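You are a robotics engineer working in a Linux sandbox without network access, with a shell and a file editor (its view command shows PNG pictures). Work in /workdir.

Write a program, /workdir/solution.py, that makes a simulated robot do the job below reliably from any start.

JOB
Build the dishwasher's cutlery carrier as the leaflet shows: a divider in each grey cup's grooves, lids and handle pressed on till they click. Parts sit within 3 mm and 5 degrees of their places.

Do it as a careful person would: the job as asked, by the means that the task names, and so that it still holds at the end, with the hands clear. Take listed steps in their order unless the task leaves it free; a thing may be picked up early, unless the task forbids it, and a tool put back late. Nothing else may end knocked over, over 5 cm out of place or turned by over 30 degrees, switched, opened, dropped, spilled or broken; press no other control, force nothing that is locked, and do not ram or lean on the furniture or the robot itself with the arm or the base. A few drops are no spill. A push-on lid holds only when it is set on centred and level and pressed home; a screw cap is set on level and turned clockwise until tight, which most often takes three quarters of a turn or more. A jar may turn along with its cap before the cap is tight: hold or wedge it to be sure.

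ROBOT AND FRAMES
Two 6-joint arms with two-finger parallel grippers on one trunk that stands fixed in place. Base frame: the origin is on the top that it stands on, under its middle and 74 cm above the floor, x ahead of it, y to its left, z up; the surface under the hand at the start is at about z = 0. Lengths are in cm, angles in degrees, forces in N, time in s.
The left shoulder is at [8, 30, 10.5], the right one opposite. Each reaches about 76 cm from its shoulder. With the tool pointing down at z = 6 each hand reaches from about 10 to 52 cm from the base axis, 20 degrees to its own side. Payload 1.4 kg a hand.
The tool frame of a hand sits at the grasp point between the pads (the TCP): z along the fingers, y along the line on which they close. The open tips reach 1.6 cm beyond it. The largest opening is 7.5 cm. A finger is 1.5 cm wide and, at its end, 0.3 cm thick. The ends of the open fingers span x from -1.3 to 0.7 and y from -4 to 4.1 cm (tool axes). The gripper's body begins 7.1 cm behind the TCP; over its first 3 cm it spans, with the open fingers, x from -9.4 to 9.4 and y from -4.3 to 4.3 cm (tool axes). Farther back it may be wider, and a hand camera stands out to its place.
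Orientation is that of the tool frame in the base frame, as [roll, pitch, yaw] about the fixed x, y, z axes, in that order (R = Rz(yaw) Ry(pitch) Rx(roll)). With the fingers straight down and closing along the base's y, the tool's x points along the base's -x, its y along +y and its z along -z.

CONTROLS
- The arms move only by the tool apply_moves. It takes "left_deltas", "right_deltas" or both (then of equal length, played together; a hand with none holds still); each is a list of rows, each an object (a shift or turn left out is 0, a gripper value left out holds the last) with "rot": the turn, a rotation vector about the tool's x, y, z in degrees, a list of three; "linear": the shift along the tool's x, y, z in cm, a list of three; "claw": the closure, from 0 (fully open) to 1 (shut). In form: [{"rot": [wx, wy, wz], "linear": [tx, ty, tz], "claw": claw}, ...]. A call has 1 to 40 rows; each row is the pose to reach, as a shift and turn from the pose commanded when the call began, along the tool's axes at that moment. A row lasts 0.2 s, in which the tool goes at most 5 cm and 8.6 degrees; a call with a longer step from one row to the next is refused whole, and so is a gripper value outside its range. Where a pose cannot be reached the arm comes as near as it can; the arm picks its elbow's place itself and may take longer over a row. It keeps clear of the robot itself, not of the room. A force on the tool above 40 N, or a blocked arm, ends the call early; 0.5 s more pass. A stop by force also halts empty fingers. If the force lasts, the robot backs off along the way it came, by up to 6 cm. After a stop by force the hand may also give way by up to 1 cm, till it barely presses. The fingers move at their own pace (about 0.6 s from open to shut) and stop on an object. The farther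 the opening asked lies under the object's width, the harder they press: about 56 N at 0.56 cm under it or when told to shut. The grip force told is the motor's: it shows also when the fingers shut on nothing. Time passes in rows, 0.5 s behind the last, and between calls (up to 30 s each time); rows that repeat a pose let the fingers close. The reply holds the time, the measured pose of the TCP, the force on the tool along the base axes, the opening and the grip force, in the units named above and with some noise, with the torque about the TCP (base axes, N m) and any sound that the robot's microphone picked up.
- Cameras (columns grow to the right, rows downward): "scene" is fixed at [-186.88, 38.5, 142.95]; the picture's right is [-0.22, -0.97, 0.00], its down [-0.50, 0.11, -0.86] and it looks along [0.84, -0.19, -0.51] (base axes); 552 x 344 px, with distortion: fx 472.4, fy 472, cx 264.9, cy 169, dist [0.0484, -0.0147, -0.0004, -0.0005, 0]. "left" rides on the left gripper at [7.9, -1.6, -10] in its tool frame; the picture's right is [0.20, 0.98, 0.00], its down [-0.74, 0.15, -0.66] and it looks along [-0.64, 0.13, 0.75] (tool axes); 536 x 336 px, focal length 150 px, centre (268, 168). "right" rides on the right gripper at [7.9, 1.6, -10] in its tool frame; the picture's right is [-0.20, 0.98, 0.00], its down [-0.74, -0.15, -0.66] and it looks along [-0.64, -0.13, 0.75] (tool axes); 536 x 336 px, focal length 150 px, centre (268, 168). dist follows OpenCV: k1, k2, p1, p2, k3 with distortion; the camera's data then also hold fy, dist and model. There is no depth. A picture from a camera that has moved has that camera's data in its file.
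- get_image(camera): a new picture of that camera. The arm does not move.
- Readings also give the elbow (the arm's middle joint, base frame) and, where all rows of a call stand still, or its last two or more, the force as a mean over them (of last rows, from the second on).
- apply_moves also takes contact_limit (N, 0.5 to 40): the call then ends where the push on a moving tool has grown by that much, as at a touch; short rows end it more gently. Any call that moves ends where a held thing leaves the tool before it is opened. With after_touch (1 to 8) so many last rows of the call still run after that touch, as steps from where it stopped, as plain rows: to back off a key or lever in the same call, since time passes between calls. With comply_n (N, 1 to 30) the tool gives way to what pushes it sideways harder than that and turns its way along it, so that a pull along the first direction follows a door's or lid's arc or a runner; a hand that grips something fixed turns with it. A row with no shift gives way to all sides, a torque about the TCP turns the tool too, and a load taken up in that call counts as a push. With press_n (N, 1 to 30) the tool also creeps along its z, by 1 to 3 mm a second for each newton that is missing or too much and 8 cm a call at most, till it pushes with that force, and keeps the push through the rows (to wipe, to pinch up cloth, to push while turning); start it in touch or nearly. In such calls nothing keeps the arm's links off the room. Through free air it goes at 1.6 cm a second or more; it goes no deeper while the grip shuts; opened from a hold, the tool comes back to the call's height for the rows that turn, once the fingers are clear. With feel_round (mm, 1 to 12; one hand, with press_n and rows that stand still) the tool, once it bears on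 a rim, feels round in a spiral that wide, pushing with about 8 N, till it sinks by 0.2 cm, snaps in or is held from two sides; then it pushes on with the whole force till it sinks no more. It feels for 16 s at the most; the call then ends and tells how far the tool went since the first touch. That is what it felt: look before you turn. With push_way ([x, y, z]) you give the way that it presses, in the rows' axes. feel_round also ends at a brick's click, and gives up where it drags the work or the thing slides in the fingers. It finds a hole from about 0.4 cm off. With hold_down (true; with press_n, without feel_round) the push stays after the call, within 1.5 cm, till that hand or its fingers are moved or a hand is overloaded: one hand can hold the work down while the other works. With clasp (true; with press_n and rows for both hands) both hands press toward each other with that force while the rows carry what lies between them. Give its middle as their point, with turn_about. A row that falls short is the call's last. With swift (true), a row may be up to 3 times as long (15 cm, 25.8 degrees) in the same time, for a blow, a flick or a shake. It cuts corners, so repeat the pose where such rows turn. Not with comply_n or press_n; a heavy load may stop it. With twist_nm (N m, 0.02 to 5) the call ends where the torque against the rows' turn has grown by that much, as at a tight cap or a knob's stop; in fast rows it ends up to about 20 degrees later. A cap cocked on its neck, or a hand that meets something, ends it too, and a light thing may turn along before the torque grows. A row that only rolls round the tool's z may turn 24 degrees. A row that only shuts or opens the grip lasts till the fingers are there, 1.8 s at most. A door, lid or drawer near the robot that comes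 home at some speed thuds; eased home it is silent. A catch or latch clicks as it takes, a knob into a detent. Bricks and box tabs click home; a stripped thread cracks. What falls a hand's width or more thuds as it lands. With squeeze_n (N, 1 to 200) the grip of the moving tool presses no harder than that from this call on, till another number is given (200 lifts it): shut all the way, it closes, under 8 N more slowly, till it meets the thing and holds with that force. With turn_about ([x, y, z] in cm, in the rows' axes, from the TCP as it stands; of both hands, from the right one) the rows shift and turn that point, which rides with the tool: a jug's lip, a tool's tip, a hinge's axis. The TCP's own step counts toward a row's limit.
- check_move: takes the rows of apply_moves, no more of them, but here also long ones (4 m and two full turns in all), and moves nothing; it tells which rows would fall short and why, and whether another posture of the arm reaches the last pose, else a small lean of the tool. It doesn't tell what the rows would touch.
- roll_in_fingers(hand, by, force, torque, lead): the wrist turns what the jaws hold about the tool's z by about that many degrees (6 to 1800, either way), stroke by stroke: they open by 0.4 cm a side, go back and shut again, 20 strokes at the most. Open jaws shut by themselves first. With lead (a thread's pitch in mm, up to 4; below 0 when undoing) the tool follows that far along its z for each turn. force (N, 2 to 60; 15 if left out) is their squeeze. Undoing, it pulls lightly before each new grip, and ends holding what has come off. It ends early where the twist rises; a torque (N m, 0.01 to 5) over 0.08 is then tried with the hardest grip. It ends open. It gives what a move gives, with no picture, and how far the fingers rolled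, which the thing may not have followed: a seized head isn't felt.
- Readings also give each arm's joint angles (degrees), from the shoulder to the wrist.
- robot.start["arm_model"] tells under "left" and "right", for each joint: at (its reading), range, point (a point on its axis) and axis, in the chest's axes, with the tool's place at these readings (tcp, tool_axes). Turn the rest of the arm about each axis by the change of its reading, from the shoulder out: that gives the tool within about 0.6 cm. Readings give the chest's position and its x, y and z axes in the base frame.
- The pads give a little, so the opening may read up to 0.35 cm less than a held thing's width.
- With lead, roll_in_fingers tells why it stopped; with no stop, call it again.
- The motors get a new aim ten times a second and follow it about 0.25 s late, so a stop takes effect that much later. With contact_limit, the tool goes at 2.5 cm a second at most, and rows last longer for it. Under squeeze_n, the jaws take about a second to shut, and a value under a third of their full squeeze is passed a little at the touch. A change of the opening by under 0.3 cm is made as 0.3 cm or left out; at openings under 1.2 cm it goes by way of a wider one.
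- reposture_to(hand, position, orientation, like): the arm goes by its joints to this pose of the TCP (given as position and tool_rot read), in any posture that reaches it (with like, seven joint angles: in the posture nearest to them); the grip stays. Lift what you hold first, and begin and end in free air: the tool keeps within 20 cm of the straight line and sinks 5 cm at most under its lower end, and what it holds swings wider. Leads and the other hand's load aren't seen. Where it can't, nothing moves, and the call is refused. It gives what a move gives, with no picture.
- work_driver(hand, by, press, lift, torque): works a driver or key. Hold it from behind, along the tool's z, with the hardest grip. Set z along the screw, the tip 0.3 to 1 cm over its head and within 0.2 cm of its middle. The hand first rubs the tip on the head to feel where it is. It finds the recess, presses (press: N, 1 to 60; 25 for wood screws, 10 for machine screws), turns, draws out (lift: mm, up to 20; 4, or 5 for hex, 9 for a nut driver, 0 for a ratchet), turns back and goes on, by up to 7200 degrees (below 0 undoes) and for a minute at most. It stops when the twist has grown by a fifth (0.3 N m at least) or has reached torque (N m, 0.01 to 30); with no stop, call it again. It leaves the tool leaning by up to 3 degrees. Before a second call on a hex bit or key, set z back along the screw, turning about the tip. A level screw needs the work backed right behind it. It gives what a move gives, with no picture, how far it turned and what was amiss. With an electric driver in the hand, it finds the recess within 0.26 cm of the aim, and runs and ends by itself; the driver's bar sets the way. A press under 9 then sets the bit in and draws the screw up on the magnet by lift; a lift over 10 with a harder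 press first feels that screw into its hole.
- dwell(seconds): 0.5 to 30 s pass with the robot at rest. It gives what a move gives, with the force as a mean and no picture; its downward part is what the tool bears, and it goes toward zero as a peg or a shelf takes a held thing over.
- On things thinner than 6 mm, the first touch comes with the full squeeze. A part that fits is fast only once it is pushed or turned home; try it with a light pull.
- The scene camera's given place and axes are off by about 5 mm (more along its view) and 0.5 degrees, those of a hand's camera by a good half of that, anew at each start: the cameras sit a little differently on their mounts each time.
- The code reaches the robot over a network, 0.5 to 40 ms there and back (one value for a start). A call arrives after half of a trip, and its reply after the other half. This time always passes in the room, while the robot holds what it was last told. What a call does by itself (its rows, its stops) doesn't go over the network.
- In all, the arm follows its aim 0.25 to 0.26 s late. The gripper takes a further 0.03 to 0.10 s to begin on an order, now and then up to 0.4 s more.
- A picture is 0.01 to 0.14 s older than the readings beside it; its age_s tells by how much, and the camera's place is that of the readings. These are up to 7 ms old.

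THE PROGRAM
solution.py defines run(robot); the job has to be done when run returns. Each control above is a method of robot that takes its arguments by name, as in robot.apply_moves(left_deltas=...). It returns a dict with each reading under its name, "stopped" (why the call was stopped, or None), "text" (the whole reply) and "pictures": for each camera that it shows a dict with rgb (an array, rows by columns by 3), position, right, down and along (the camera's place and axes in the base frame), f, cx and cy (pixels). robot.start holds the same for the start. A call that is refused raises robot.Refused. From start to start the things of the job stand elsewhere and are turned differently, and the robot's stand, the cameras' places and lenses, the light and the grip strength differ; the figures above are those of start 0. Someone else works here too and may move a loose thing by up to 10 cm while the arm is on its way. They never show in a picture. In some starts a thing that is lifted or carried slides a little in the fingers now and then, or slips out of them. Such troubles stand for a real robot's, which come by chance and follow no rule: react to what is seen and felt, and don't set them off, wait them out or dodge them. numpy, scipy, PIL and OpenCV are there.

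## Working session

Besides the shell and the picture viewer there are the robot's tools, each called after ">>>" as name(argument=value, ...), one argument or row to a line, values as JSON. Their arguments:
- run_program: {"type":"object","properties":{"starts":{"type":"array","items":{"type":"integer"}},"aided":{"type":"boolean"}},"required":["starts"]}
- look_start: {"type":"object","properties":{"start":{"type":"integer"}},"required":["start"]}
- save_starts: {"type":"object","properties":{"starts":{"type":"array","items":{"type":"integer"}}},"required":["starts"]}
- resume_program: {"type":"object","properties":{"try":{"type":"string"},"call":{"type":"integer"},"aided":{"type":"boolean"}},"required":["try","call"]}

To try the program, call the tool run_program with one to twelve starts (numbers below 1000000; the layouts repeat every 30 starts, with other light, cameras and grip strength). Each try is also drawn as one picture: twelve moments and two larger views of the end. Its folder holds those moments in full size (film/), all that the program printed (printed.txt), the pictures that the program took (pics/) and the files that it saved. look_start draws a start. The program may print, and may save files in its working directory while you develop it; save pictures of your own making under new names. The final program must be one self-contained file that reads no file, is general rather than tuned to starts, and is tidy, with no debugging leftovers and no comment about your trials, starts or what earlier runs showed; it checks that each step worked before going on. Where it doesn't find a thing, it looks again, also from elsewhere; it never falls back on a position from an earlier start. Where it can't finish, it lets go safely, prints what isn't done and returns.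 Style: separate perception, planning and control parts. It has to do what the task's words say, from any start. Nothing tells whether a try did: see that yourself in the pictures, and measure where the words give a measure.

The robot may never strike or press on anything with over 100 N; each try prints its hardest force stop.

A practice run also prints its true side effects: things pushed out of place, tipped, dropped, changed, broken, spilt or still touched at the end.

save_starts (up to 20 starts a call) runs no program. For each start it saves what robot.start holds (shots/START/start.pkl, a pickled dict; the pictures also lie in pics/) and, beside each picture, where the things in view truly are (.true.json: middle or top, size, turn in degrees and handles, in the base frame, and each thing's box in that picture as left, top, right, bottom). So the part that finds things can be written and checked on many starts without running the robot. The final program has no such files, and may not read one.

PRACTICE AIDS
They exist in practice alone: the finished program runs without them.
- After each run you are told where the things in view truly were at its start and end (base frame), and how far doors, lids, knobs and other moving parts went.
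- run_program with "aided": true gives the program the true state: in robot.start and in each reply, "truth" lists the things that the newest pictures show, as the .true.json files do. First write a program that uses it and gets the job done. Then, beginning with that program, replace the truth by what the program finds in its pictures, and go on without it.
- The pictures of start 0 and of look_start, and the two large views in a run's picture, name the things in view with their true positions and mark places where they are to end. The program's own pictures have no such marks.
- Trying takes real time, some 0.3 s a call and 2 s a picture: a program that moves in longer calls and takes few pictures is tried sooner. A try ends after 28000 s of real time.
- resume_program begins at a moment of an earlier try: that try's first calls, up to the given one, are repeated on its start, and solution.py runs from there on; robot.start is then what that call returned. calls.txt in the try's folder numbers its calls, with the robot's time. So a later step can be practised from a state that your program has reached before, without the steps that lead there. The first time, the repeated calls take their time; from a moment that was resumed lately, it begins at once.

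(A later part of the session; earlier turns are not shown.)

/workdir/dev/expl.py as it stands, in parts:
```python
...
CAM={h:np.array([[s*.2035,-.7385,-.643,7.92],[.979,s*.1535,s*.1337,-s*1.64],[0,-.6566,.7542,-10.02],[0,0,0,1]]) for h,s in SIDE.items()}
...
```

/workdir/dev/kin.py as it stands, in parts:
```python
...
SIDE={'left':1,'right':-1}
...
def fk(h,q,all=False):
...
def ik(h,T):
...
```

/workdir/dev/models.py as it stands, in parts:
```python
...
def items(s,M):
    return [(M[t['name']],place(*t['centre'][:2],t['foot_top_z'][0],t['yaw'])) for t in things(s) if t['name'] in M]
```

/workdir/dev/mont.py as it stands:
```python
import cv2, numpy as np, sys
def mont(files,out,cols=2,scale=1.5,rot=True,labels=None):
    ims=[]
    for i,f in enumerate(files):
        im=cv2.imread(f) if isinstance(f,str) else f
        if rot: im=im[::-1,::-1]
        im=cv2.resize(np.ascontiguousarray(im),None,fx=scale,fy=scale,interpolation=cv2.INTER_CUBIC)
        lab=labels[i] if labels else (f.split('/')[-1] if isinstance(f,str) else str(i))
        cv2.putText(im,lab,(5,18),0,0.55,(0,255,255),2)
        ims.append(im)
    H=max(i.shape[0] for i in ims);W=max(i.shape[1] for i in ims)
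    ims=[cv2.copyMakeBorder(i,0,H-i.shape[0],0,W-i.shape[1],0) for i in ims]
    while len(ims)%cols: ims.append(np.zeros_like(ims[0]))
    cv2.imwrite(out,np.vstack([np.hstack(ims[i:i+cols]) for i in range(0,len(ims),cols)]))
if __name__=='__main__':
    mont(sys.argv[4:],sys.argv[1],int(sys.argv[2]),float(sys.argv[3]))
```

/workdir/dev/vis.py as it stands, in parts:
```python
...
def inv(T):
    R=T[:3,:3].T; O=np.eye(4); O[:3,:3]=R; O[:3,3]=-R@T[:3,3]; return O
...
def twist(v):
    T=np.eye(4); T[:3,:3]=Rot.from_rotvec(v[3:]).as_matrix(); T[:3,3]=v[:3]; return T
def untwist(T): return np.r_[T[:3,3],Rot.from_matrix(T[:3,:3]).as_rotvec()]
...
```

```bash
cd /workdir/dev; cat > cal1.py <<'EOF'
import pickle,numpy as np
from kin import *
from vis import inv,twist,untwist
from expl import CAM
from scipy.optimize import least_squares
np.set_printoptions(precision=2,suppress=True,linewidth=200)
for h in CAM: CAM[h][:3,:3]=Rot.from_matrix(CAM[h][:3,:3]).as_matrix()
res={**pickle.load(open('cal_20.pkl','rb')),**pickle.load(open('cal_16.pkl','rb'))}
def torques(h,q):
    A,B,C,D,E,F,T=fk(h,q,True)
    masses=[((B@[0,0,13,1])[:3],1.4,1),((C@[12,0,5,1])[:3],1.0,2),((D@[5,0,2,1])[:3],.45,3),(E[:3,3],.4,4),((F@[7,0,0,1])[:3],.7,5)]
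    s=SIDE[h]; ax=[(B[:3,3],B[:3,1]),(C[:3,3],C[:3,1]),(D[:3,3],D[:3,1]),(E[:3,3],s*E[:3,2])]
    return np.array([sum(np.cross((p-o)/100,[0,0,-9.8*m])@a for p,m,k in masses if k>j) for j,(o,a) in enumerate(ax)])
for s in (20,4,16,14):
  for h in ('right','left'):
    D=[r for (ss,k),r in res.items() if ss==s and r['h']==h and r['sc']>.56 and r['tag'] in('cal',)]
    for r in D: r['q']=ik(h,r['read']@inv(CAM[h])); r['tau']=torques(h,r['q'])
    for mode in (0,1):
        def f(x):
            o=[]
            for r in D:
                q=r['q']+x[:6]
                if mode: q=q+np.r_[0,x[12:16]*r['tau'],0]
                d=untwist(inv(fk(h,q)@CAM[h]@twist(np.r_[x[6:9],np.radians(x[9:12])]))@r['T']); o+=list(d[:3]/.08)+list(np.degrees(d[3:])/.2)
            return np.r_[o,x[:6]/2,x[6:9]/.3,x[9:12]/.3,x[12:]/.5]
        o=least_squares(f,np.zeros(16),loss='soft_l1'); e=o.fun[:6*len(D)].reshape(-1,6)*[.08,.08,.08,.2,.2,.2]
        print(s,h,len(D),mode,o.x[:6],o.x[6:9],o.x[9:12],o.x[12:],'res',np.median(abs(e),0)*1.48)
print(np.array([r['tau'] for r in D]))
EOF
python3 cal1.py
```

```text
20 right 13 0 [ 1.17 -1.2  -0.65  0.05  0.   -0.68] [ 0.07 -0.54  0.7 ] [ 0.08  0.   -0.04] [0. 0. 0. 0.] res [0.19 0.13 0.17 0.51 0.28 0.58]
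20 right 13 1 [ 1.16 -2.49 -2.21 -0.65 -0.08 -0.69] [ 0.09 -0.35  0.51] [ 0.02 -0.06 -0.1 ] [0.15 0.45 0.17 0.57] res [0.16 0.13 0.14 0.24 0.09 0.55]
20 left 13 0 [-0.19 -0.5   1.4  -0.81 -0.04  1.86] [-0.16 -0.02 -0.58] [ 0.37 -0.02 -0.01] [0. 0. 0. 0.] res [0.04 0.16 0.07 0.26 0.29 0.32]
20 left 13 1 [-0.26 -1.39 -0.36 -0.94 -0.25  1.78] [-0.19  0.   -0.57] [0.09 0.11 0.11] [0.12 0.37 0.49 0.23] res [0.04 0.09 0.08 0.24 0.29 0.2 ]
4 right 11 0 [-0.46  0.96  1.29 -0.2   1.6   3.11] [-0.12  0.6  -0.71] [0.19 0.07 0.16] [0. 0. 0. 0.] res [0.06 0.09 0.1  0.26 0.32 0.1 ]
4 right 11 1 [-0.47  0.76 -0.82 -0.12  1.56  3.1 ] [-0.12  0.55 -0.64] [0.16 0.03 0.12] [0.03 0.37 0.21 0.2 ] res [0.07 0.06 0.12 0.19 0.32 0.09]
4 left 13 0 [ 0.97 -0.23 -0.24 -0.35  1.61 -0.95] [ 0.1  -0.05 -0.42] [ 0.59 -0.   -0.  ] [0. 0. 0. 0.] res [0.12 0.02 0.1  0.45 0.18 0.32]
4 left 13 1 [ 0.97 -0.84 -1.77 -0.41  1.53 -0.97] [ 0.09 -0.03 -0.36] [0.43 0.08 0.08] [0.07 0.31 0.51 0.39] res [0.13 0.02 0.09 0.3  0.15 0.34]
16 right 12 0 [ 1.81 -1.49 -0.66  0.08  2.16  3.82] [-0.09 -0.78  0.3 ] [-0.09  0.09  0.17] [0. 0. 0. 0.] res [0.22 0.15 0.12 0.36 0.29 0.51]
16 right 12 1 [ 1.81 -2.85 -1.67 -0.34  2.12  3.86] [-0.1  -0.62  0.24] [-0.14  0.07  0.16] [0.15 0.31 0.26 0.47] res [0.2  0.1  0.09 0.2  0.18 0.47]
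16 left 11 0 [ 1.74 -0.8  -0.53 -0.3   1.87  0.27] [ 0.11 -0.17  0.44] [0.09 0.06 0.01] [0. 0. 0. 0.] res [0.06 0.11 0.1  0.24 0.2  0.27]
16 left 11 1 [ 1.66 -1.41 -0.84 -0.05  1.76  0.18] [ 0.07 -0.25  0.58] [0.01 0.13 0.08] [ 0.09 -0.01  0.67  0.18] res [0.06 0.06 0.09 0.23 0.14 0.27]
14 right 10 0 [ 2.19 -2.85 -0.61 -0.45  1.19  4.27] [ 0.07 -1.01  1.25] [ 0.27 -0.33 -0.19] [0. 0. 0. 0.] res [0.2  0.25 0.22 0.33 0.33 0.77]
14 right 10 1 [ 2.21 -4.94 -3.3  -0.65  1.13  4.24] [ 0.05 -0.93  1.21] [ 0.23 -0.44 -0.22] [0.28 0.59 0.11 0.54] res [0.18 0.15 0.23 0.36 0.27 0.81]
14 left 11 0 [-1.45  0.65  1.42 -0.06 -1.42 -0.32] [ 0.06  0.51 -1.03] [ 0.33 -0.15 -0.14] [0. 0. 0. 0.] res [0.19 0.05 0.06 0.49 0.2  0.15]
14 left 11 1 [-1.44  0.97 -0.13  0.45 -1.53 -0.34] [ 0.11  0.29 -0.78] [ 0.25 -0.05 -0.07] [-0.02  0.12  0.93  0.04] res [0.11 0.07 0.06 0.11 0.22 0.13]
[[ 8.07  5.32  0.48 -0.01]
 [ 7.62  5.06  0.08 -0.  ]
 [ 7.15  5.18  0.19  0.02]
 [ 6.96  5.34  0.39  0.07]
 [ 9.62  5.43  0.7   0.04]
 [ 7.56  5.53  0.72  0.06]
 [ 6.47  5.09  0.53 -0.03]
 [ 5.55  5.06  0.04 -0.02]
 [ 5.97  4.98 -0.06 -0.02]
 [ 7.87  5.02  0.03 -0.02]
 [ 3.64  5.05  0.06 -0.07]]
```

```bash
cd /workdir; ls; ls dev runs; wc -l dev/*.py; cat dev/kin.py dev/expl.py
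```

```text
dev
pics
runs
shots
solution.py
start0
dev:
V5.pkl
V5b.pkl
__pycache__
cal0.py
cal1.py
cal_16.pkl
cal_20.pkl
expl.py
geo0.py
geo1.py
geo2.py
geo3.py
kin.py
kin0.py
lay0.png
lay1.png
lay2.png
layouts.py
m.png
models.py
mont.py
showlog.py
vis.py
zoom.py

runs:
002_start1
004_start0
005_start0
006_start14
006_start16
006_start20
006_start4
   27 dev/cal0.py
   28 dev/cal1.py
   55 dev/expl.py
   18 dev/geo0.py
   22 dev/geo1.py
   30 dev/geo2.py
   61 dev/geo3.py
   64 dev/kin.py
   29 dev/kin0.py
   32 dev/layouts.py
   20 dev/models.py
   16 dev/mont.py
    7 dev/showlog.py
  153 dev/vis.py
   15 dev/zoom.py
  577 total
import numpy as np
from scipy.spatial.transform import Rotation as Rot
def rot(axis,deg):
    c,s=np.cos(np.radians(deg)),np.sin(np.radians(deg)); T=np.eye(4); i,j=[(1,2),(2,0),(0,1)]['xyz'.index(axis)]
    T[i,i]=T[j,j]=c;T[i,j]=-s;T[j,i]=s;return T
def shift(x,y,z):
    T=np.eye(4);T[:3,3]=x,y,z;return T
SIDE={'left':1,'right':-1}
LO=np.array([-148,-88,2,-88,2,-118.]);HI=np.array([173,118,175,88,178,118.])
TOOL=np.array([[0,0,1,16.63],[0,1,0,0],[-1,0,0,-4.4],[0,0,0,1.]])
def fk(h,q,all=False):
    s=SIDE[h]
    A=shift(6,30*s,10.49)@rot('z',-s*q[0])
    B=A@shift(2,0,0)@rot('y',q[1])
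    C=B@shift(0,0,26.4)@rot('y',q[2]-90)
    D=C@shift(24.5,0,6)@rot('y',q[3])
    E=D@shift(7.4,0,0)@rot('z',s*(q[4]-90))
    F=E@rot('x',-s*q[5])
    return (A,B,C,D,E,F,F@TOOL) if all else F@TOOL
FORE=np.hypot(24.5,6);FA=np.degrees(np.arctan2(6,24.5))
def ik(h,T):
    s=SIDE[h];F=T@np.linalg.inv(TOOL)
    w=F[:3,3]-[6,30*s,10.49]
    az=np.degrees(np.arctan2(w[1],w[0]))
    R=rot('z',-az)[:3,:3]@F[:3,:3]
    side=np.degrees(np.arcsin(R[1,0])); pitch=np.degrees(np.arctan2(-R[2,0],R[0,0]))
    if pitch<-90:pitch+=360
    M=(rot('y',pitch)@rot('z',side))[:3,:3].T@R
    roll=np.degrees(np.arctan2(M[2,1],M[1,1]))
    r=np.hypot(w[0],w[1])-2-7.4*np.cos(np.radians(pitch)); z=w[2]+7.4*np.sin(np.radians(pitch))
    d=np.hypot(r,z); c=(26.4**2+FORE**2-d*d)/(2*26.4*FORE)
    if abs(c)>=1: return None
    bend=180-np.degrees(np.arccos(c))
    q2=np.degrees(np.arctan2(r,z)-np.arccos(np.clip((26.4**2+d*d-FORE**2)/(2*26.4*d),-1,1)))
    q3=bend+FA
    q4=pitch-q2-(q3-90)
    return np.array([-s*az,q2,q3,q4,90+s*side,-s*roll])
def margin(q): return -99 if q is None else min((q-LO).min(),(HI-q).min())
def down(p,yaw=0,pitch=0,roll=0):
    T=np.eye(4); T[:3,:3]=Rot.from_euler('ZYX',[yaw,-pitch,roll],degrees=True).as_matrix()@np.diag([-1.,1,-1]); T[:3,3]=p; return T
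if __name__=='__main__':
    np.set_printoptions(precision=2,suppress=True,linewidth=200)
    import pickle
    L=pickle.load(open('/workdir/runs/004_start0/log.pkl','rb'))
    for r in L[::4]:
      for h in SIDE:
        q=np.delete(r[h+'_joint angles'],2);T=fk(h,q);print(T[:3,3]-r[h+'_position'],ik(h,T)-q)
    print('max z by r (from J1) and outward pitch')
    for r in range(10,66,5):
        row=[]
        for p in (-20,-10,0,10,20,30,45,60):
            zs=[z for z in np.arange(0,50,.5) if margin(ik('right',down([6+r,-30,z],0,p)))>2]
            row.append('%4.1f-%4.1f'%(min(zs),max(zs)) if zs else '    --   ')
        print(r,row)
    for yaw in (90,-90):
      for z in (12,16,22):
        print('right arm yaw',yaw,'z',z,'min pitch along y')
        for x in range(36,10,-4):
            row=[]
            for y in range(10,-50,-4):
                ps=[p for p in sorted(range(-70,71,5),key=abs) if margin(ik('right',down([x,y,z],yaw,p)))>3]
                row.append('%3d'%ps[0] if ps else '  .')
            print(x,' '.join(row))
        print('  ',' '.join('%3d'%y for y in range(10,-50,-4)))
import numpy as np, pickle, time
from kin import *
LOG=[]
def lookat(h,cam,target,roll_az=None,v=0):
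    """tool pose whose camera is at cam and sees target, the camera's side of the hand being toward azimuth opposite to roll_az"""
    pass
CAM={h:np.array([[s*.2035,-.7385,-.643,7.92],[.979,s*.1535,s*.1337,-s*1.64],[0,-.6566,.7542,-10.02],[0,0,0,1]]) for h,s in SIDE.items()}
class Arm:
    def __init__(s,robot,h):
        s.r=robot; s.h=h; s.rep=robot.start; s.cmd=s.pose()
    def q(s): return np.delete(s.rep[s.h+'_joint angles'],2)
    def pose(s):
        T=np.eye(4); T[:3,:3]=Rot.from_euler('xyz',s.rep[s.h+'_tool_rot'],degrees=True).as_matrix(); T[:3,3]=s.rep[s.h+'_position']; return T
    def rows(s,poses,claw=None):
        out=[]
        for T in poses:
            D=np.linalg.inv(s.cmd)@T
            r={'rot':[float(v) for v in Rot.from_matrix(D[:3,:3]).as_rotvec(degrees=True)],'linear':[float(v) for v in D[:3,3]]}
            if claw is not None: r['claw']=claw
            out.append(r)
        return out
    def play(s,poses,claw=None,**kw):
        for i in range(0,len(poses),40):
            t0=time.time()
            s.rep=s.r.apply_moves(**{s.h+'_deltas':s.rows(poses[i:i+40],claw)},**kw)
            s.cmd=poses[i:i+40][-1]
            LOG.append(dict(kind='move',h=s.h,cmd=s.cmd.copy(),rep=s.rep,dt=time.time()-t0))
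            extra=[l for l in s.rep['text'].split('\n') if not l.startswith(('t:','left_','right_','chest','left joints allow','right joints allow','stops so'))]
            if extra: print(extra)
            if s.rep['stopped']: s.cmd=s.pose(); break
        return s.rep
    def go(s,T,claw=None,hold=0,step=3,**kw):
        a,b=ik(s.h,s.cmd),ik(s.h,T)
        if margin(b)<1: print('unreachable',T[:3,3],b); return None
        a=np.clip(a,LO+.5,HI-.5)
        n=1
        while True:
            P=[s.cmd]+[fk(s.h,a+(b-a)*k/n) for k in range(1,n+1)]
            if all(np.linalg.norm(p[:3,3]-q[:3,3])<step and Rot.from_matrix(p[:3,:3].T@q[:3,:3]).magnitude()<np.radians(7) for p,q in zip(P,P[1:])): break
            n+=1
        return s.play(P[1:]+[T]*hold,claw,**kw)
    def line(s,T,claw=None,hold=0,step=3,**kw):
        D=np.linalg.inv(s.cmd)@T; rv=Rot.from_matrix(D[:3,:3]).as_rotvec()
        n=int(max(1,np.ceil(np.linalg.norm(D[:3,3])/step),np.ceil(np.degrees(np.linalg.norm(rv))/7)))
        P=[]
        for k in range(1,n+1):
            E=np.eye(4);E[:3,:3]=Rot.from_rotvec(rv*k/n).as_matrix();E[:3,3]=D[:3,3]*k/n;P.append(s.cmd@E)
        if min(margin(ik(s.h,p)) for p in P)<.5: print('unreachable line',T[:3,3]); return None
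        return s.play(P+[T]*hold,claw,**kw)
    def look(s,tag=''):
        t0=time.time()
        r=s.r.get_image(camera=s.h)
        LOG.append(dict(kind='pic',h=s.h,tag=tag,pic=r['pictures'][s.h],truth=r.get('truth'),rep=s.rep,cmd=s.cmd.copy(),dt=time.time()-t0))
        return r
def save(): pickle.dump(LOG,open('log.pkl','wb'))
```

```bash
cd /workdir; cat dev/vis.py dev/models.py
```

```text
import numpy as np, cv2, itertools
from scipy.spatial.transform import Rotation as Rot
from scipy import ndimage
from kin import rot, shift
def inv(T):
    R=T[:3,:3].T; O=np.eye(4); O[:3,:3]=R; O[:3,3]=-R@T[:3,3]; return O
def apply(T,p): return p@T[:3,:3].T+T[:3,3]
def twist(v):
    T=np.eye(4); T[:3,:3]=Rot.from_rotvec(v[3:]).as_matrix(); T[:3,3]=v[:3]; return T
def untwist(T): return np.r_[T[:3,3],Rot.from_matrix(T[:3,:3]).as_rotvec()]
def place(x,y,z,yaw): return shift(x,y,z)@rot('z',yaw)

class Solid:
    """boxes: (x0,x1,y0,y1,z0,z1,fill), mirrored in x and y"""
    def __init__(s,boxes,spacing=0.3):
        B=[]
        for b in boxes:
            for sx,sy in itertools.product((1,-1),(1,-1)):
                B.append((sorted((sx*b[0],sx*b[1])),sorted((sy*b[2],sy*b[3])),b[4:6],b[6]))
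        s.cuts=[np.unique(np.round([b[a] for b in B],3)) for a in range(3)]
        s.full=np.zeros([len(c)+1 for c in s.cuts],bool)
        for b in B:
            s.full[tuple(slice(*(np.searchsorted(s.cuts[a],np.round(b[a],3))+1)) for a in range(3))]=b[3]
        s.lo=np.array([c[0] for c in s.cuts]); s.hi=np.array([c[-1] for c in s.cuts])
        P,D,O,C,ID=[],[],[],[],[]
        n=0
        for a in range(3):
            b,c=(a+1)%3,(a+2)%3
            F=s.full.transpose(a,b,c).astype(int)
            code=F[:,:-1,:-1]+2*F[:,1:,:-1]+4*F[:,:-1,1:]+8*F[:,1:,1:]
            kinds={1:(1,1,1),2:(-1,1,1),4:(1,-1,1),8:(-1,-1,1),14:(-1,-1,0),13:(1,-1,0),11:(-1,1,0),7:(1,1,0)}
            for j,k in zip(*np.nonzero(np.isin(code,list(kinds)).any(0))):
                i=0
                for key,run in itertools.groupby(code[:,j,k]):
                    m=len(list(run))
                    if key in kinds:
                        t0,t1=s.cuts[a][i-1],s.cuts[a][i+m-1]
                        cnt=int(round((t1-t0)/spacing))
                        if t1-t0>0.32:
                            cnt=max(cnt,1)
                            p=np.zeros((cnt,3)); p[:,a]=t0+(np.arange(cnt)+.5)/cnt*(t1-t0); p[:,b]=s.cuts[b][j]; p[:,c]=s.cuts[c][k]
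                            o=np.zeros(3); o[b],o[c]=kinds[key][:2]
                            P.append(p);D.append(np.tile(np.eye(3)[a],(cnt,1)));O.append(np.tile(o,(cnt,1)));C.append(np.full(cnt,kinds[key][2],bool));ID.append(np.full(cnt,n));n+=1
                    i+=m
        s.p,s.d,s.out,s.convex,s.id=map(np.concatenate,(P,D,O,C,ID))
    def hits(s,eye,pts,t0=0.,t1=1.):
        """does the ray from eye through pts meet the solid between the fractions t0 and t1"""
        d=pts-eye; d[np.abs(d)<1e-9]=1e-9
        a,b=(s.lo-eye)/d,(s.hi-eye)/d
        near=np.maximum(np.minimum(a,b).max(1),t0); far=np.minimum(np.maximum(a,b).min(1),t1)
        idx=np.nonzero(near<far)[0]; res=np.zeros(len(pts),bool)
        if len(idx)==0: return res
        d=d[idx]
        t=np.concatenate([(s.cuts[k]-eye[k])/d[:,k,None] for k in range(3)],1)
        t=np.sort(np.clip(t,near[idx,None],far[idx,None]),1)
        r,c=np.nonzero(t[:,1:]-t[:,:-1]>1e-6)
        m=(t[r,c]+t[r,c+1])/2
        inside=s.full[tuple(np.searchsorted(s.cuts[k],eye[k]+m*d[r,k]) for k in range(3))]
        res[idx[r[inside]]]=True
        return res

class View:
    def __init__(s,pic):
        s.rgb=pic['rgb']; s.f=pic['f']; s.c=np.array([pic['cx']-.5,pic['cy']-.5]); s.h,s.w=s.rgb.shape[:2]
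        T=np.eye(4); T[:3,:3]=Rot.from_matrix(np.array([pic['right'],pic['down'],pic['along']]).T).as_matrix(); T[:3,3]=pic['position']; s.read=T; s.T=T
        s.img=cv2.GaussianBlur(np.log(s.rgb.astype(np.float32)+20),(0,0),.6)
    def project(s,pc): return s.f*pc[...,:2]/np.maximum(pc[...,2:],.5)+s.c
def sample(img,uv):
    sh=uv.shape[:-1]; u=uv.reshape(-1,sh[-1],2).astype(np.float32)
    return cv2.remap(img,u,None,cv2.INTER_LINEAR,borderMode=cv2.BORDER_REPLICATE).reshape(sh+img.shape[2:])
def visible(view,solid,T,others=(),mask=None):
    """T: part in camera; returns indices of visible edge points and which of them are on the outline"""
    eye=inv(T)[:3,3]
    pc=apply(T,solid.p); uv=view.project(pc)
    ok=(pc[:,2]>1.5)&(uv>2).all(1)&(uv<[view.w-3,view.h-3]).all(1)
    facing=((eye-solid.p)*solid.out>0).sum(1)
    ok&=np.where(solid.convex,facing>0,facing==2)
    i=np.nonzero(ok)[0]
    if mask is not None: i=i[~mask[uv[i,1].round().astype(int),uv[i,0].round().astype(int)]]
    lifted=solid.p+.02*solid.out
    i=i[~solid.hits(eye,lifted[i])]
    for so,To in others:
        Ti=inv(To); i=i[~so.hits(Ti[:3,3],apply(Ti@T,lifted[i]))]
    outline=(facing[i]==1)&~solid.hits(eye,lifted[i],1.,50.)
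    return i,outline
def normals(view,pc,dc):
    t=dc[:,:2]*pc[:,2:]-pc[:,:2]*dc[:,2:]
    L=np.linalg.norm(t,axis=1)+1e-9
    return np.stack([-t[:,1],t[:,0]],1)/L[:,None],L*view.f/pc[:,2]**2
def match(view,uv,n,reach,sigma):
    """soft nearest edge along the normals: offsets and weights"""
    k=np.arange(-reach-.5,reach+.6,.5)
    tang=np.stack([n[:,1],-n[:,0]],1)
    prof=sum(sample(view.img,uv[:,None]+k[None,:,None]*n[:,None]+a*tang[:,None]) for a in (-1,0,1))/3
    g=prof[:,2:]-prof[:,:-2]; k=k[1:-1]
    m=g.mean(2); g=np.sqrt(m**2+4*((g-m[...,None])**2).sum(2))
    peak=(g[:,1:-1]>=g[:,2:])&(g[:,1:-1]>g[:,:-2])
    a,b,c=g[:,:-2],g[:,1:-1],g[:,2:]
    pos=k[1:-1]+.25*(a-c)/np.minimum(a-2*b+c,-1e-6)*peak
    w=peak*b**2/(b**2+.06**2)*np.exp(-.5*(pos/sigma)**2)
    j=w.argmax(1); r=np.arange(len(j))
    return pos[r,j],w[r,j]
def jac(view,pc,n):
    gp=np.c_[n,-(n*pc[:,:2]).sum(1)/pc[:,2]]*view.f/pc[:,2:]
    return np.c_[gp,np.cross(pc,gp)]
def hand_mask(h):
    m=np.zeros((336,536),np.uint8)
    for poly in ([[200,0],[310,0],[312,40],[352,42],[352,70],[382,85],[352,135],[311,185],[299,150],[298,108],[215,98],[233,198],[222,198],[168,145],[147,118],[165,72],[188,40],[205,35]],):
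        cv2.fillPoly(m,[np.array(poly)],1)
    m=cv2.dilate(m,np.ones((7,7),np.uint8))
    m=m[::-1,::-1] if h=='right' else m[::-1]
    return m>0
def fit_scene(view,items,Tcam,mask,sched=(6,4,3,2,1.5,1,1,.8),only=None):
    """items: (solid, world pose); refines the camera pose"""
    W=inv(Tcam)
    for it,sg in enumerate(sched):
        if it%3==0:
            pts=[];dirs=[]
            for k,(so,T) in enumerate(items):
                if only is not None and k not in only: continue
                i,_=visible(view,so,W@T,[(a,W@b) for j,(a,b) in enumerate(items) if j!=k],mask)
                pts.append(apply(T,so.p[i]));dirs.append(so.d[i]@T[:3,:3].T)
            pts=np.concatenate(pts);dirs=np.concatenate(dirs)
        if len(pts)<20: return Tcam,0
        for _ in range(2):
            pc=apply(W,pts); n,L=normals(view,pc,dirs@W[:3,:3].T)
            r,w=match(view,view.project(pc),n,np.ceil(2.5*sg),sg)
            base=np.minimum(L*.3/2,1); w=w*base
            J=jac(view,pc,n)
            dx=np.linalg.solve(J.T@(J*w[:,None])+np.diag([1,1,1,300,300,300.]),J.T@(w*r))
            W=twist(dx)@W
    return inv(W),w.sum()/base.sum()
def overlay(view,items,Tcam,mask=None,S=3):
    im=cv2.resize(np.ascontiguousarray((255*(view.rgb[...,::-1]/255.)**.8).astype(np.uint8)),None,fx=S,fy=S,interpolation=cv2.INTER_CUBIC)
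    W=inv(Tcam)
    for k,(so,T) in enumerate(items):
        i,o=visible(view,so,W@T,[(a,W@b) for j,(a,b) in enumerate(items) if j!=k],mask)
        uv=(view.project(apply(W@T,so.p[i]))+.5)*S-.5
        for (u,v),oo in zip(uv,o): cv2.circle(im,(int(u*8),int(v*8)),6,(0,255,255) if oo else (0,0,255),-1,cv2.LINE_AA,3)
    return im
def rectify(view,Tpc,origin,eu,ev,ur,vr,ppc=60):
    u=np.arange(ur[0],ur[1],1/ppc); v=np.arange(vr[1],vr[0],-1/ppc)
    P=np.array(origin,float)+u[None,:,None]*np.array(eu)+v[:,None,None]*np.array(ev)
    uv=view.project(apply(Tpc,P)).astype(np.float32)
    im=cv2.remap(np.ascontiguousarray(view.rgb[...,::-1]),uv,None,cv2.INTER_CUBIC)
    im=(255*(im/255.)**.75).astype(np.uint8)
    for x in np.arange(np.ceil(ur[0]*2)/2,ur[1],.5):
        X=int(round((x-ur[0])*ppc))
        for y in np.arange(np.ceil(vr[0]*2)/2,vr[1],.5):
            Y=int(round((vr[1]-y)*ppc)); cv2.circle(im,(X,Y),2 if x%1==0 and y%1==0 else 1,(0,0,255),-1)
        if x%1==0: cv2.putText(im,'%d'%x,(X-6,im.shape[0]-4),0,.45,(0,255,255),1)
    for y in np.arange(np.ceil(vr[0]),vr[1]): cv2.putText(im,'%d'%y,(2,int((vr[1]-y)*ppc)+5),0,.45,(0,255,255),1)
    return im
from vis import *
def cupb(ribs):
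    B=[(0,2.9,0,4.5,0,10,1),(0,2.6,0,4.2,.3,10,0)]
    for z in ((1,3.6),(4.2,8.8)):
        B+=[(max(x-.2,0),x+.2,4.2,4.5,*z,0) for x in (0,1.04,2.08)]+[(2.6,2.9,y-.2,y+.2,*z,0) for y in (.4875,1.4625,2.4375,3.4125)]
    return B
lidb=[(0,2.9,0,4.5,.7,1,1),(0,2.55,0,4.15,0,.7,1),(0,2.4,0,4.0,0,.7,0)]
knob=[(0,1.5,0,.5,1,2.6,1)]
blue=lidb+[(*x,*y,.7,1,0) for x in ((0,.8),(1.13,2.4)) for y in ((.17,2.08),(2.42,4))]+knob
mesh=lidb+[(x-.2,x+.2,y-.16,y+.16,.7,1,0) for x in (.3625,1.0875,1.8125) for y in np.arange(.5,6)*9/14]+knob
divb=[(0,2.55,0,.13,0,8.9,1)]+[(*x,0,.13,*z,0) for x in ((0,.26),(.76,1.28),(1.78,2.05)) for z in ((.5,4.2),(4.7,8.4))]
frameb=[(0,12.5,0,4.85,0,.35,1)]+[(k*1.045+.21,min(k*1.045+.84,12.1),*y,0,.35,0) for k in range(12) for y in ((.2,2.22),(2.62,4.4))]
frameb+=[(0,12.5,4.62,4.85,0,2.85,1),(0,.1,0,4.85,0,2.85,1),(6.1,6.3,0,4.85,0,2.85,1),(12.3,12.5,0,4.85,0,2.85,1)]
frameb+=[(12.5,14.8,0,1.2,0,.35,1),(12.5,13.0,0,.8,0,2.5,1),(13.0,14.45,0,1.43,0,3.6,1),(13.27,14.2,0,1.18,.35,3.6,0)]
handleb=[(13.45,14.05,0,1.0,0,17.6,1),(0,14.05,0,1.0,16.95,17.6,1),(0,5.5,0,1.15,16.05,17.75,1)]
M={'cutlery cup':Solid(cupb(1)),'small-parts cup':Solid(cupb(0)),'slotted lid':Solid(blue),'mesh lid':Solid(mesh),'divider':Solid(divb),'carrier frame':Solid(frameb),'carrier handle':Solid(handleb)}
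M0={'cutlery cup':Solid(cupb(1)[:2]),'small-parts cup':Solid(cupb(1)[:2]),'slotted lid':Solid(lidb[:1]),'mesh lid':Solid(lidb[:1]),'carrier frame':Solid(frameb[:1]+frameb[25:])}
from layouts import things
def items(s,M):
    return [(M[t['name']],place(*t['centre'][:2],t['foot_top_z'][0],t['yaw'])) for t in things(s) if t['name'] in M]
```

```bash
cd /workdir; cat dev/cal1.py dev/showlog.py dev/layouts.py solution.py
```

```text
import pickle,numpy as np
from kin import *
from vis import inv,twist,untwist
from expl import CAM
from scipy.optimize import least_squares
np.set_printoptions(precision=2,suppress=True,linewidth=200)
for h in CAM: CAM[h][:3,:3]=Rot.from_matrix(CAM[h][:3,:3]).as_matrix()
res={**pickle.load(open('cal_20.pkl','rb')),**pickle.load(open('cal_16.pkl','rb'))}
def torques(h,q):
    A,B,C,D,E,F,T=fk(h,q,True)
    masses=[((B@[0,0,13,1])[:3],1.4,1),((C@[12,0,5,1])[:3],1.0,2),((D@[5,0,2,1])[:3],.45,3),(E[:3,3],.4,4),((F@[7,0,0,1])[:3],.7,5)]
    s=SIDE[h]; ax=[(B[:3,3],B[:3,1]),(C[:3,3],C[:3,1]),(D[:3,3],D[:3,1]),(E[:3,3],s*E[:3,2])]
    return np.array([sum(np.cross((p-o)/100,[0,0,-9.8*m])@a for p,m,k in masses if k>j) for j,(o,a) in enumerate(ax)])
for s in (20,4,16,14):
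  for h in ('right','left'):
    D=[r for (ss,k),r in res.items() if ss==s and r['h']==h and r['sc']>.56 and r['tag'] in('cal',)]
    for r in D: r['q']=ik(h,r['read']@inv(CAM[h])); r['tau']=torques(h,r['q'])
    for mode in (0,1):
        def f(x):
            o=[]
            for r in D:
                q=r['q']+x[:6]
                if mode: q=q+np.r_[0,x[12:16]*r['tau'],0]
                d=untwist(inv(fk(h,q)@CAM[h]@twist(np.r_[x[6:9],np.radians(x[9:12])]))@r['T']); o+=list(d[:3]/.08)+list(np.degrees(d[3:])/.2)
            return np.r_[o,x[:6]/2,x[6:9]/.3,x[9:12]/.3,x[12:]/.5]
        o=least_squares(f,np.zeros(16),loss='soft_l1'); e=o.fun[:6*len(D)].reshape(-1,6)*[.08,.08,.08,.2,.2,.2]
        print(s,h,len(D),mode,o.x[:6],o.x[6:9],o.x[9:12],o.x[12:],'res',np.median(abs(e),0)*1.48)
print(np.array([r['tau'] for r in D]))
import sys,pickle,numpy as np
sys.path.insert(0,'/workdir/dev')
from mont import mont
def pics(run): return [e for e in pickle.load(open(f'/workdir/runs/{run}/log.pkl','rb')) if e['kind']=='pic']
if __name__=='__main__':
    P=pics(sys.argv[1]); idx=eval(sys.argv[4]) if len(sys.argv)>4 else range(len(P))
    mont([P[i]['pic']['rgb'][...,::-1] for i in idx],'/workdir/dev/m.png',int(sys.argv[2]),float(sys.argv[3]),labels=[f"{i} {P[i]['tag']}" for i in idx])
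import json, pickle, numpy as np, cv2, glob, sys
def things(s):
    out=[]
    for c in ('scene','left','right'):
        for t in json.load(open(f'/workdir/shots/{s}/pics/000_{c}.true.json'))['things']:
            if not any(o['name']==t['name'] and np.allclose(o['centre'],t['centre'],atol=.2) for o in out): out.append(t)
    return out
if __name__=='__main__':
  for g in range(3):
    tiles=[]
    for s in range(g*10,g*10+10):
        try: T=things(s)
        except Exception as e: print(e); continue
        d=pickle.load(open(f'/workdir/shots/{s}/start.pkl','rb'))
        S=5.5
        im=np.full((int(66*S),int(120*S),3),255,np.uint8)
        P=lambda x,y:(int((60-y)*S),int((60-x)*S))
        for x in range(0,61,10): cv2.line(im,P(x,60),P(x,-60),(230,230,230))
        for y in range(-60,61,10): cv2.line(im,P(-6,y),P(60,y),(230,230,230))
        for t in T:
            a=np.radians(t['yaw']);R=np.array([[np.cos(a),-np.sin(a)],[np.sin(a),np.cos(a)]])
            pts=[np.array(t['centre'][:2])+R@(np.array(t['size'][:2])/2*k) for k in ([1,1],[1,-1],[-1,-1],[-1,1])]
            col={'cutlery cup':(120,120,120),'small-parts cup':(100,160,0),'mesh lid':(100,200,0),'slotted lid':(255,0,0),'carrier frame':(0,0,0),'divider':(0,0,255),'carrier handle':(200,0,200),'divider stand':(0,140,200)}.get(t['name'],(0,220,220))
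            cv2.polylines(im,[np.array([P(*p) for p in pts])],True,col,2)
            cv2.line(im,P(*t['centre'][:2]),P(*(np.array(t['centre'][:2])+R@[2.5,0])),col,1)
        for h in ('left','right'): cv2.circle(im,P(*d[h+'_position'][:2]),4,(0,0,255),-1)
        for y in (30,-30,0): cv2.circle(im,P(6 if y else 0,y),20,(0,0,0),1)
        cv2.putText(im,str(s),(10,30),0,1,(0,0,0),2)
        cv2.rectangle(im,(0,0),(im.shape[1]-1,im.shape[0]-1),(0,0,0))
        tiles.append(im)
    while len(tiles)<12: tiles.append(np.zeros_like(tiles[0]))
    cv2.imwrite(f'/workdir/dev/lay{g}.png',np.vstack([np.hstack(tiles[i:i+3]) for i in range(0,12,3)]))
import sys; sys.path.insert(0,'/workdir/dev')
from expl import *
def run(robot):
    L,R=Arm(robot,'left'),Arm(robot,'right')
    rng=np.random.default_rng(1)
    def see(A,p,yaw,pitch,roll=0,tag='',claw=None):
        if A.go(down(p,yaw,pitch,roll),hold=1,claw=claw,step=4): A.look(tag)
    L.line(down([40,30,22],0,30)); R.line(down([40,-27,22],0,30))
    for p,yaw,pitch in (([40,-15,18],20,15),([30,-10,16],0,0),([30,-10,16],70,5),([25,-2,17],90,15),([35,5,18],60,25),([20,0,20],90,30),([28,-12,22],45,20),([25,-18,15],-20,0),([24,-20,15],45,-5),([33,-12,15],100,0),([33,-12,15],-30,5),([22,8,17],90,25),([38,0,17],30,20)):
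        see(R,p,yaw,pitch,tag='cal')
    # small steps
    R.go(down([25,-5,16],90,20),hold=1); R.look('step')
    q0=ik('right',R.cmd)
    for k,d in enumerate([.3,.6,.9,1.2,1.5,1.2,.9,.6,.3,0,-.3,-.6,-.9,-.6,-.3,0,.3]):
        R.play([fk('right',q0+d)]); 
        if k in (1,4,6,9,12,15): R.look('step')
    for rep in range(3):
        R.play([fk('right',q0+rng.normal(0,2,6))]*2)
        R.play([fk('right',q0+a) for a in (1.2,1.2,-.9,-.9,.6,.6,-.35,-.35,0)]); R.look('dither')
    # left hand seen from the side
    R.go(down([26,-12,15],45,5))
    L.go(down([36,15,16],0,20)); L.go(down([33,3,15],-5,20))
    see(R,[26,-12,15],45,5,tag='hand'); see(R,[30,-11,14],50,5,tag='hand'); see(R,[34,-11,14],120,0,tag='hand')
    R.go(down([35,-25,22],0,30))
    for p,yaw,pitch in (([40,15,18],-20,15),([30,10,16],0,0),([30,10,16],-70,5),([25,2,17],-90,15),([35,-5,18],-60,25),([20,0,20],-90,30),([28,12,22],-45,20),([25,18,15],20,0),([24,20,15],-45,-5),([33,12,15],-100,0),([33,22,15],30,5),([22,-8,17],-90,25),([38,0,17],-30,20)):
        see(L,p,yaw,pitch,tag='cal')
    save()
```

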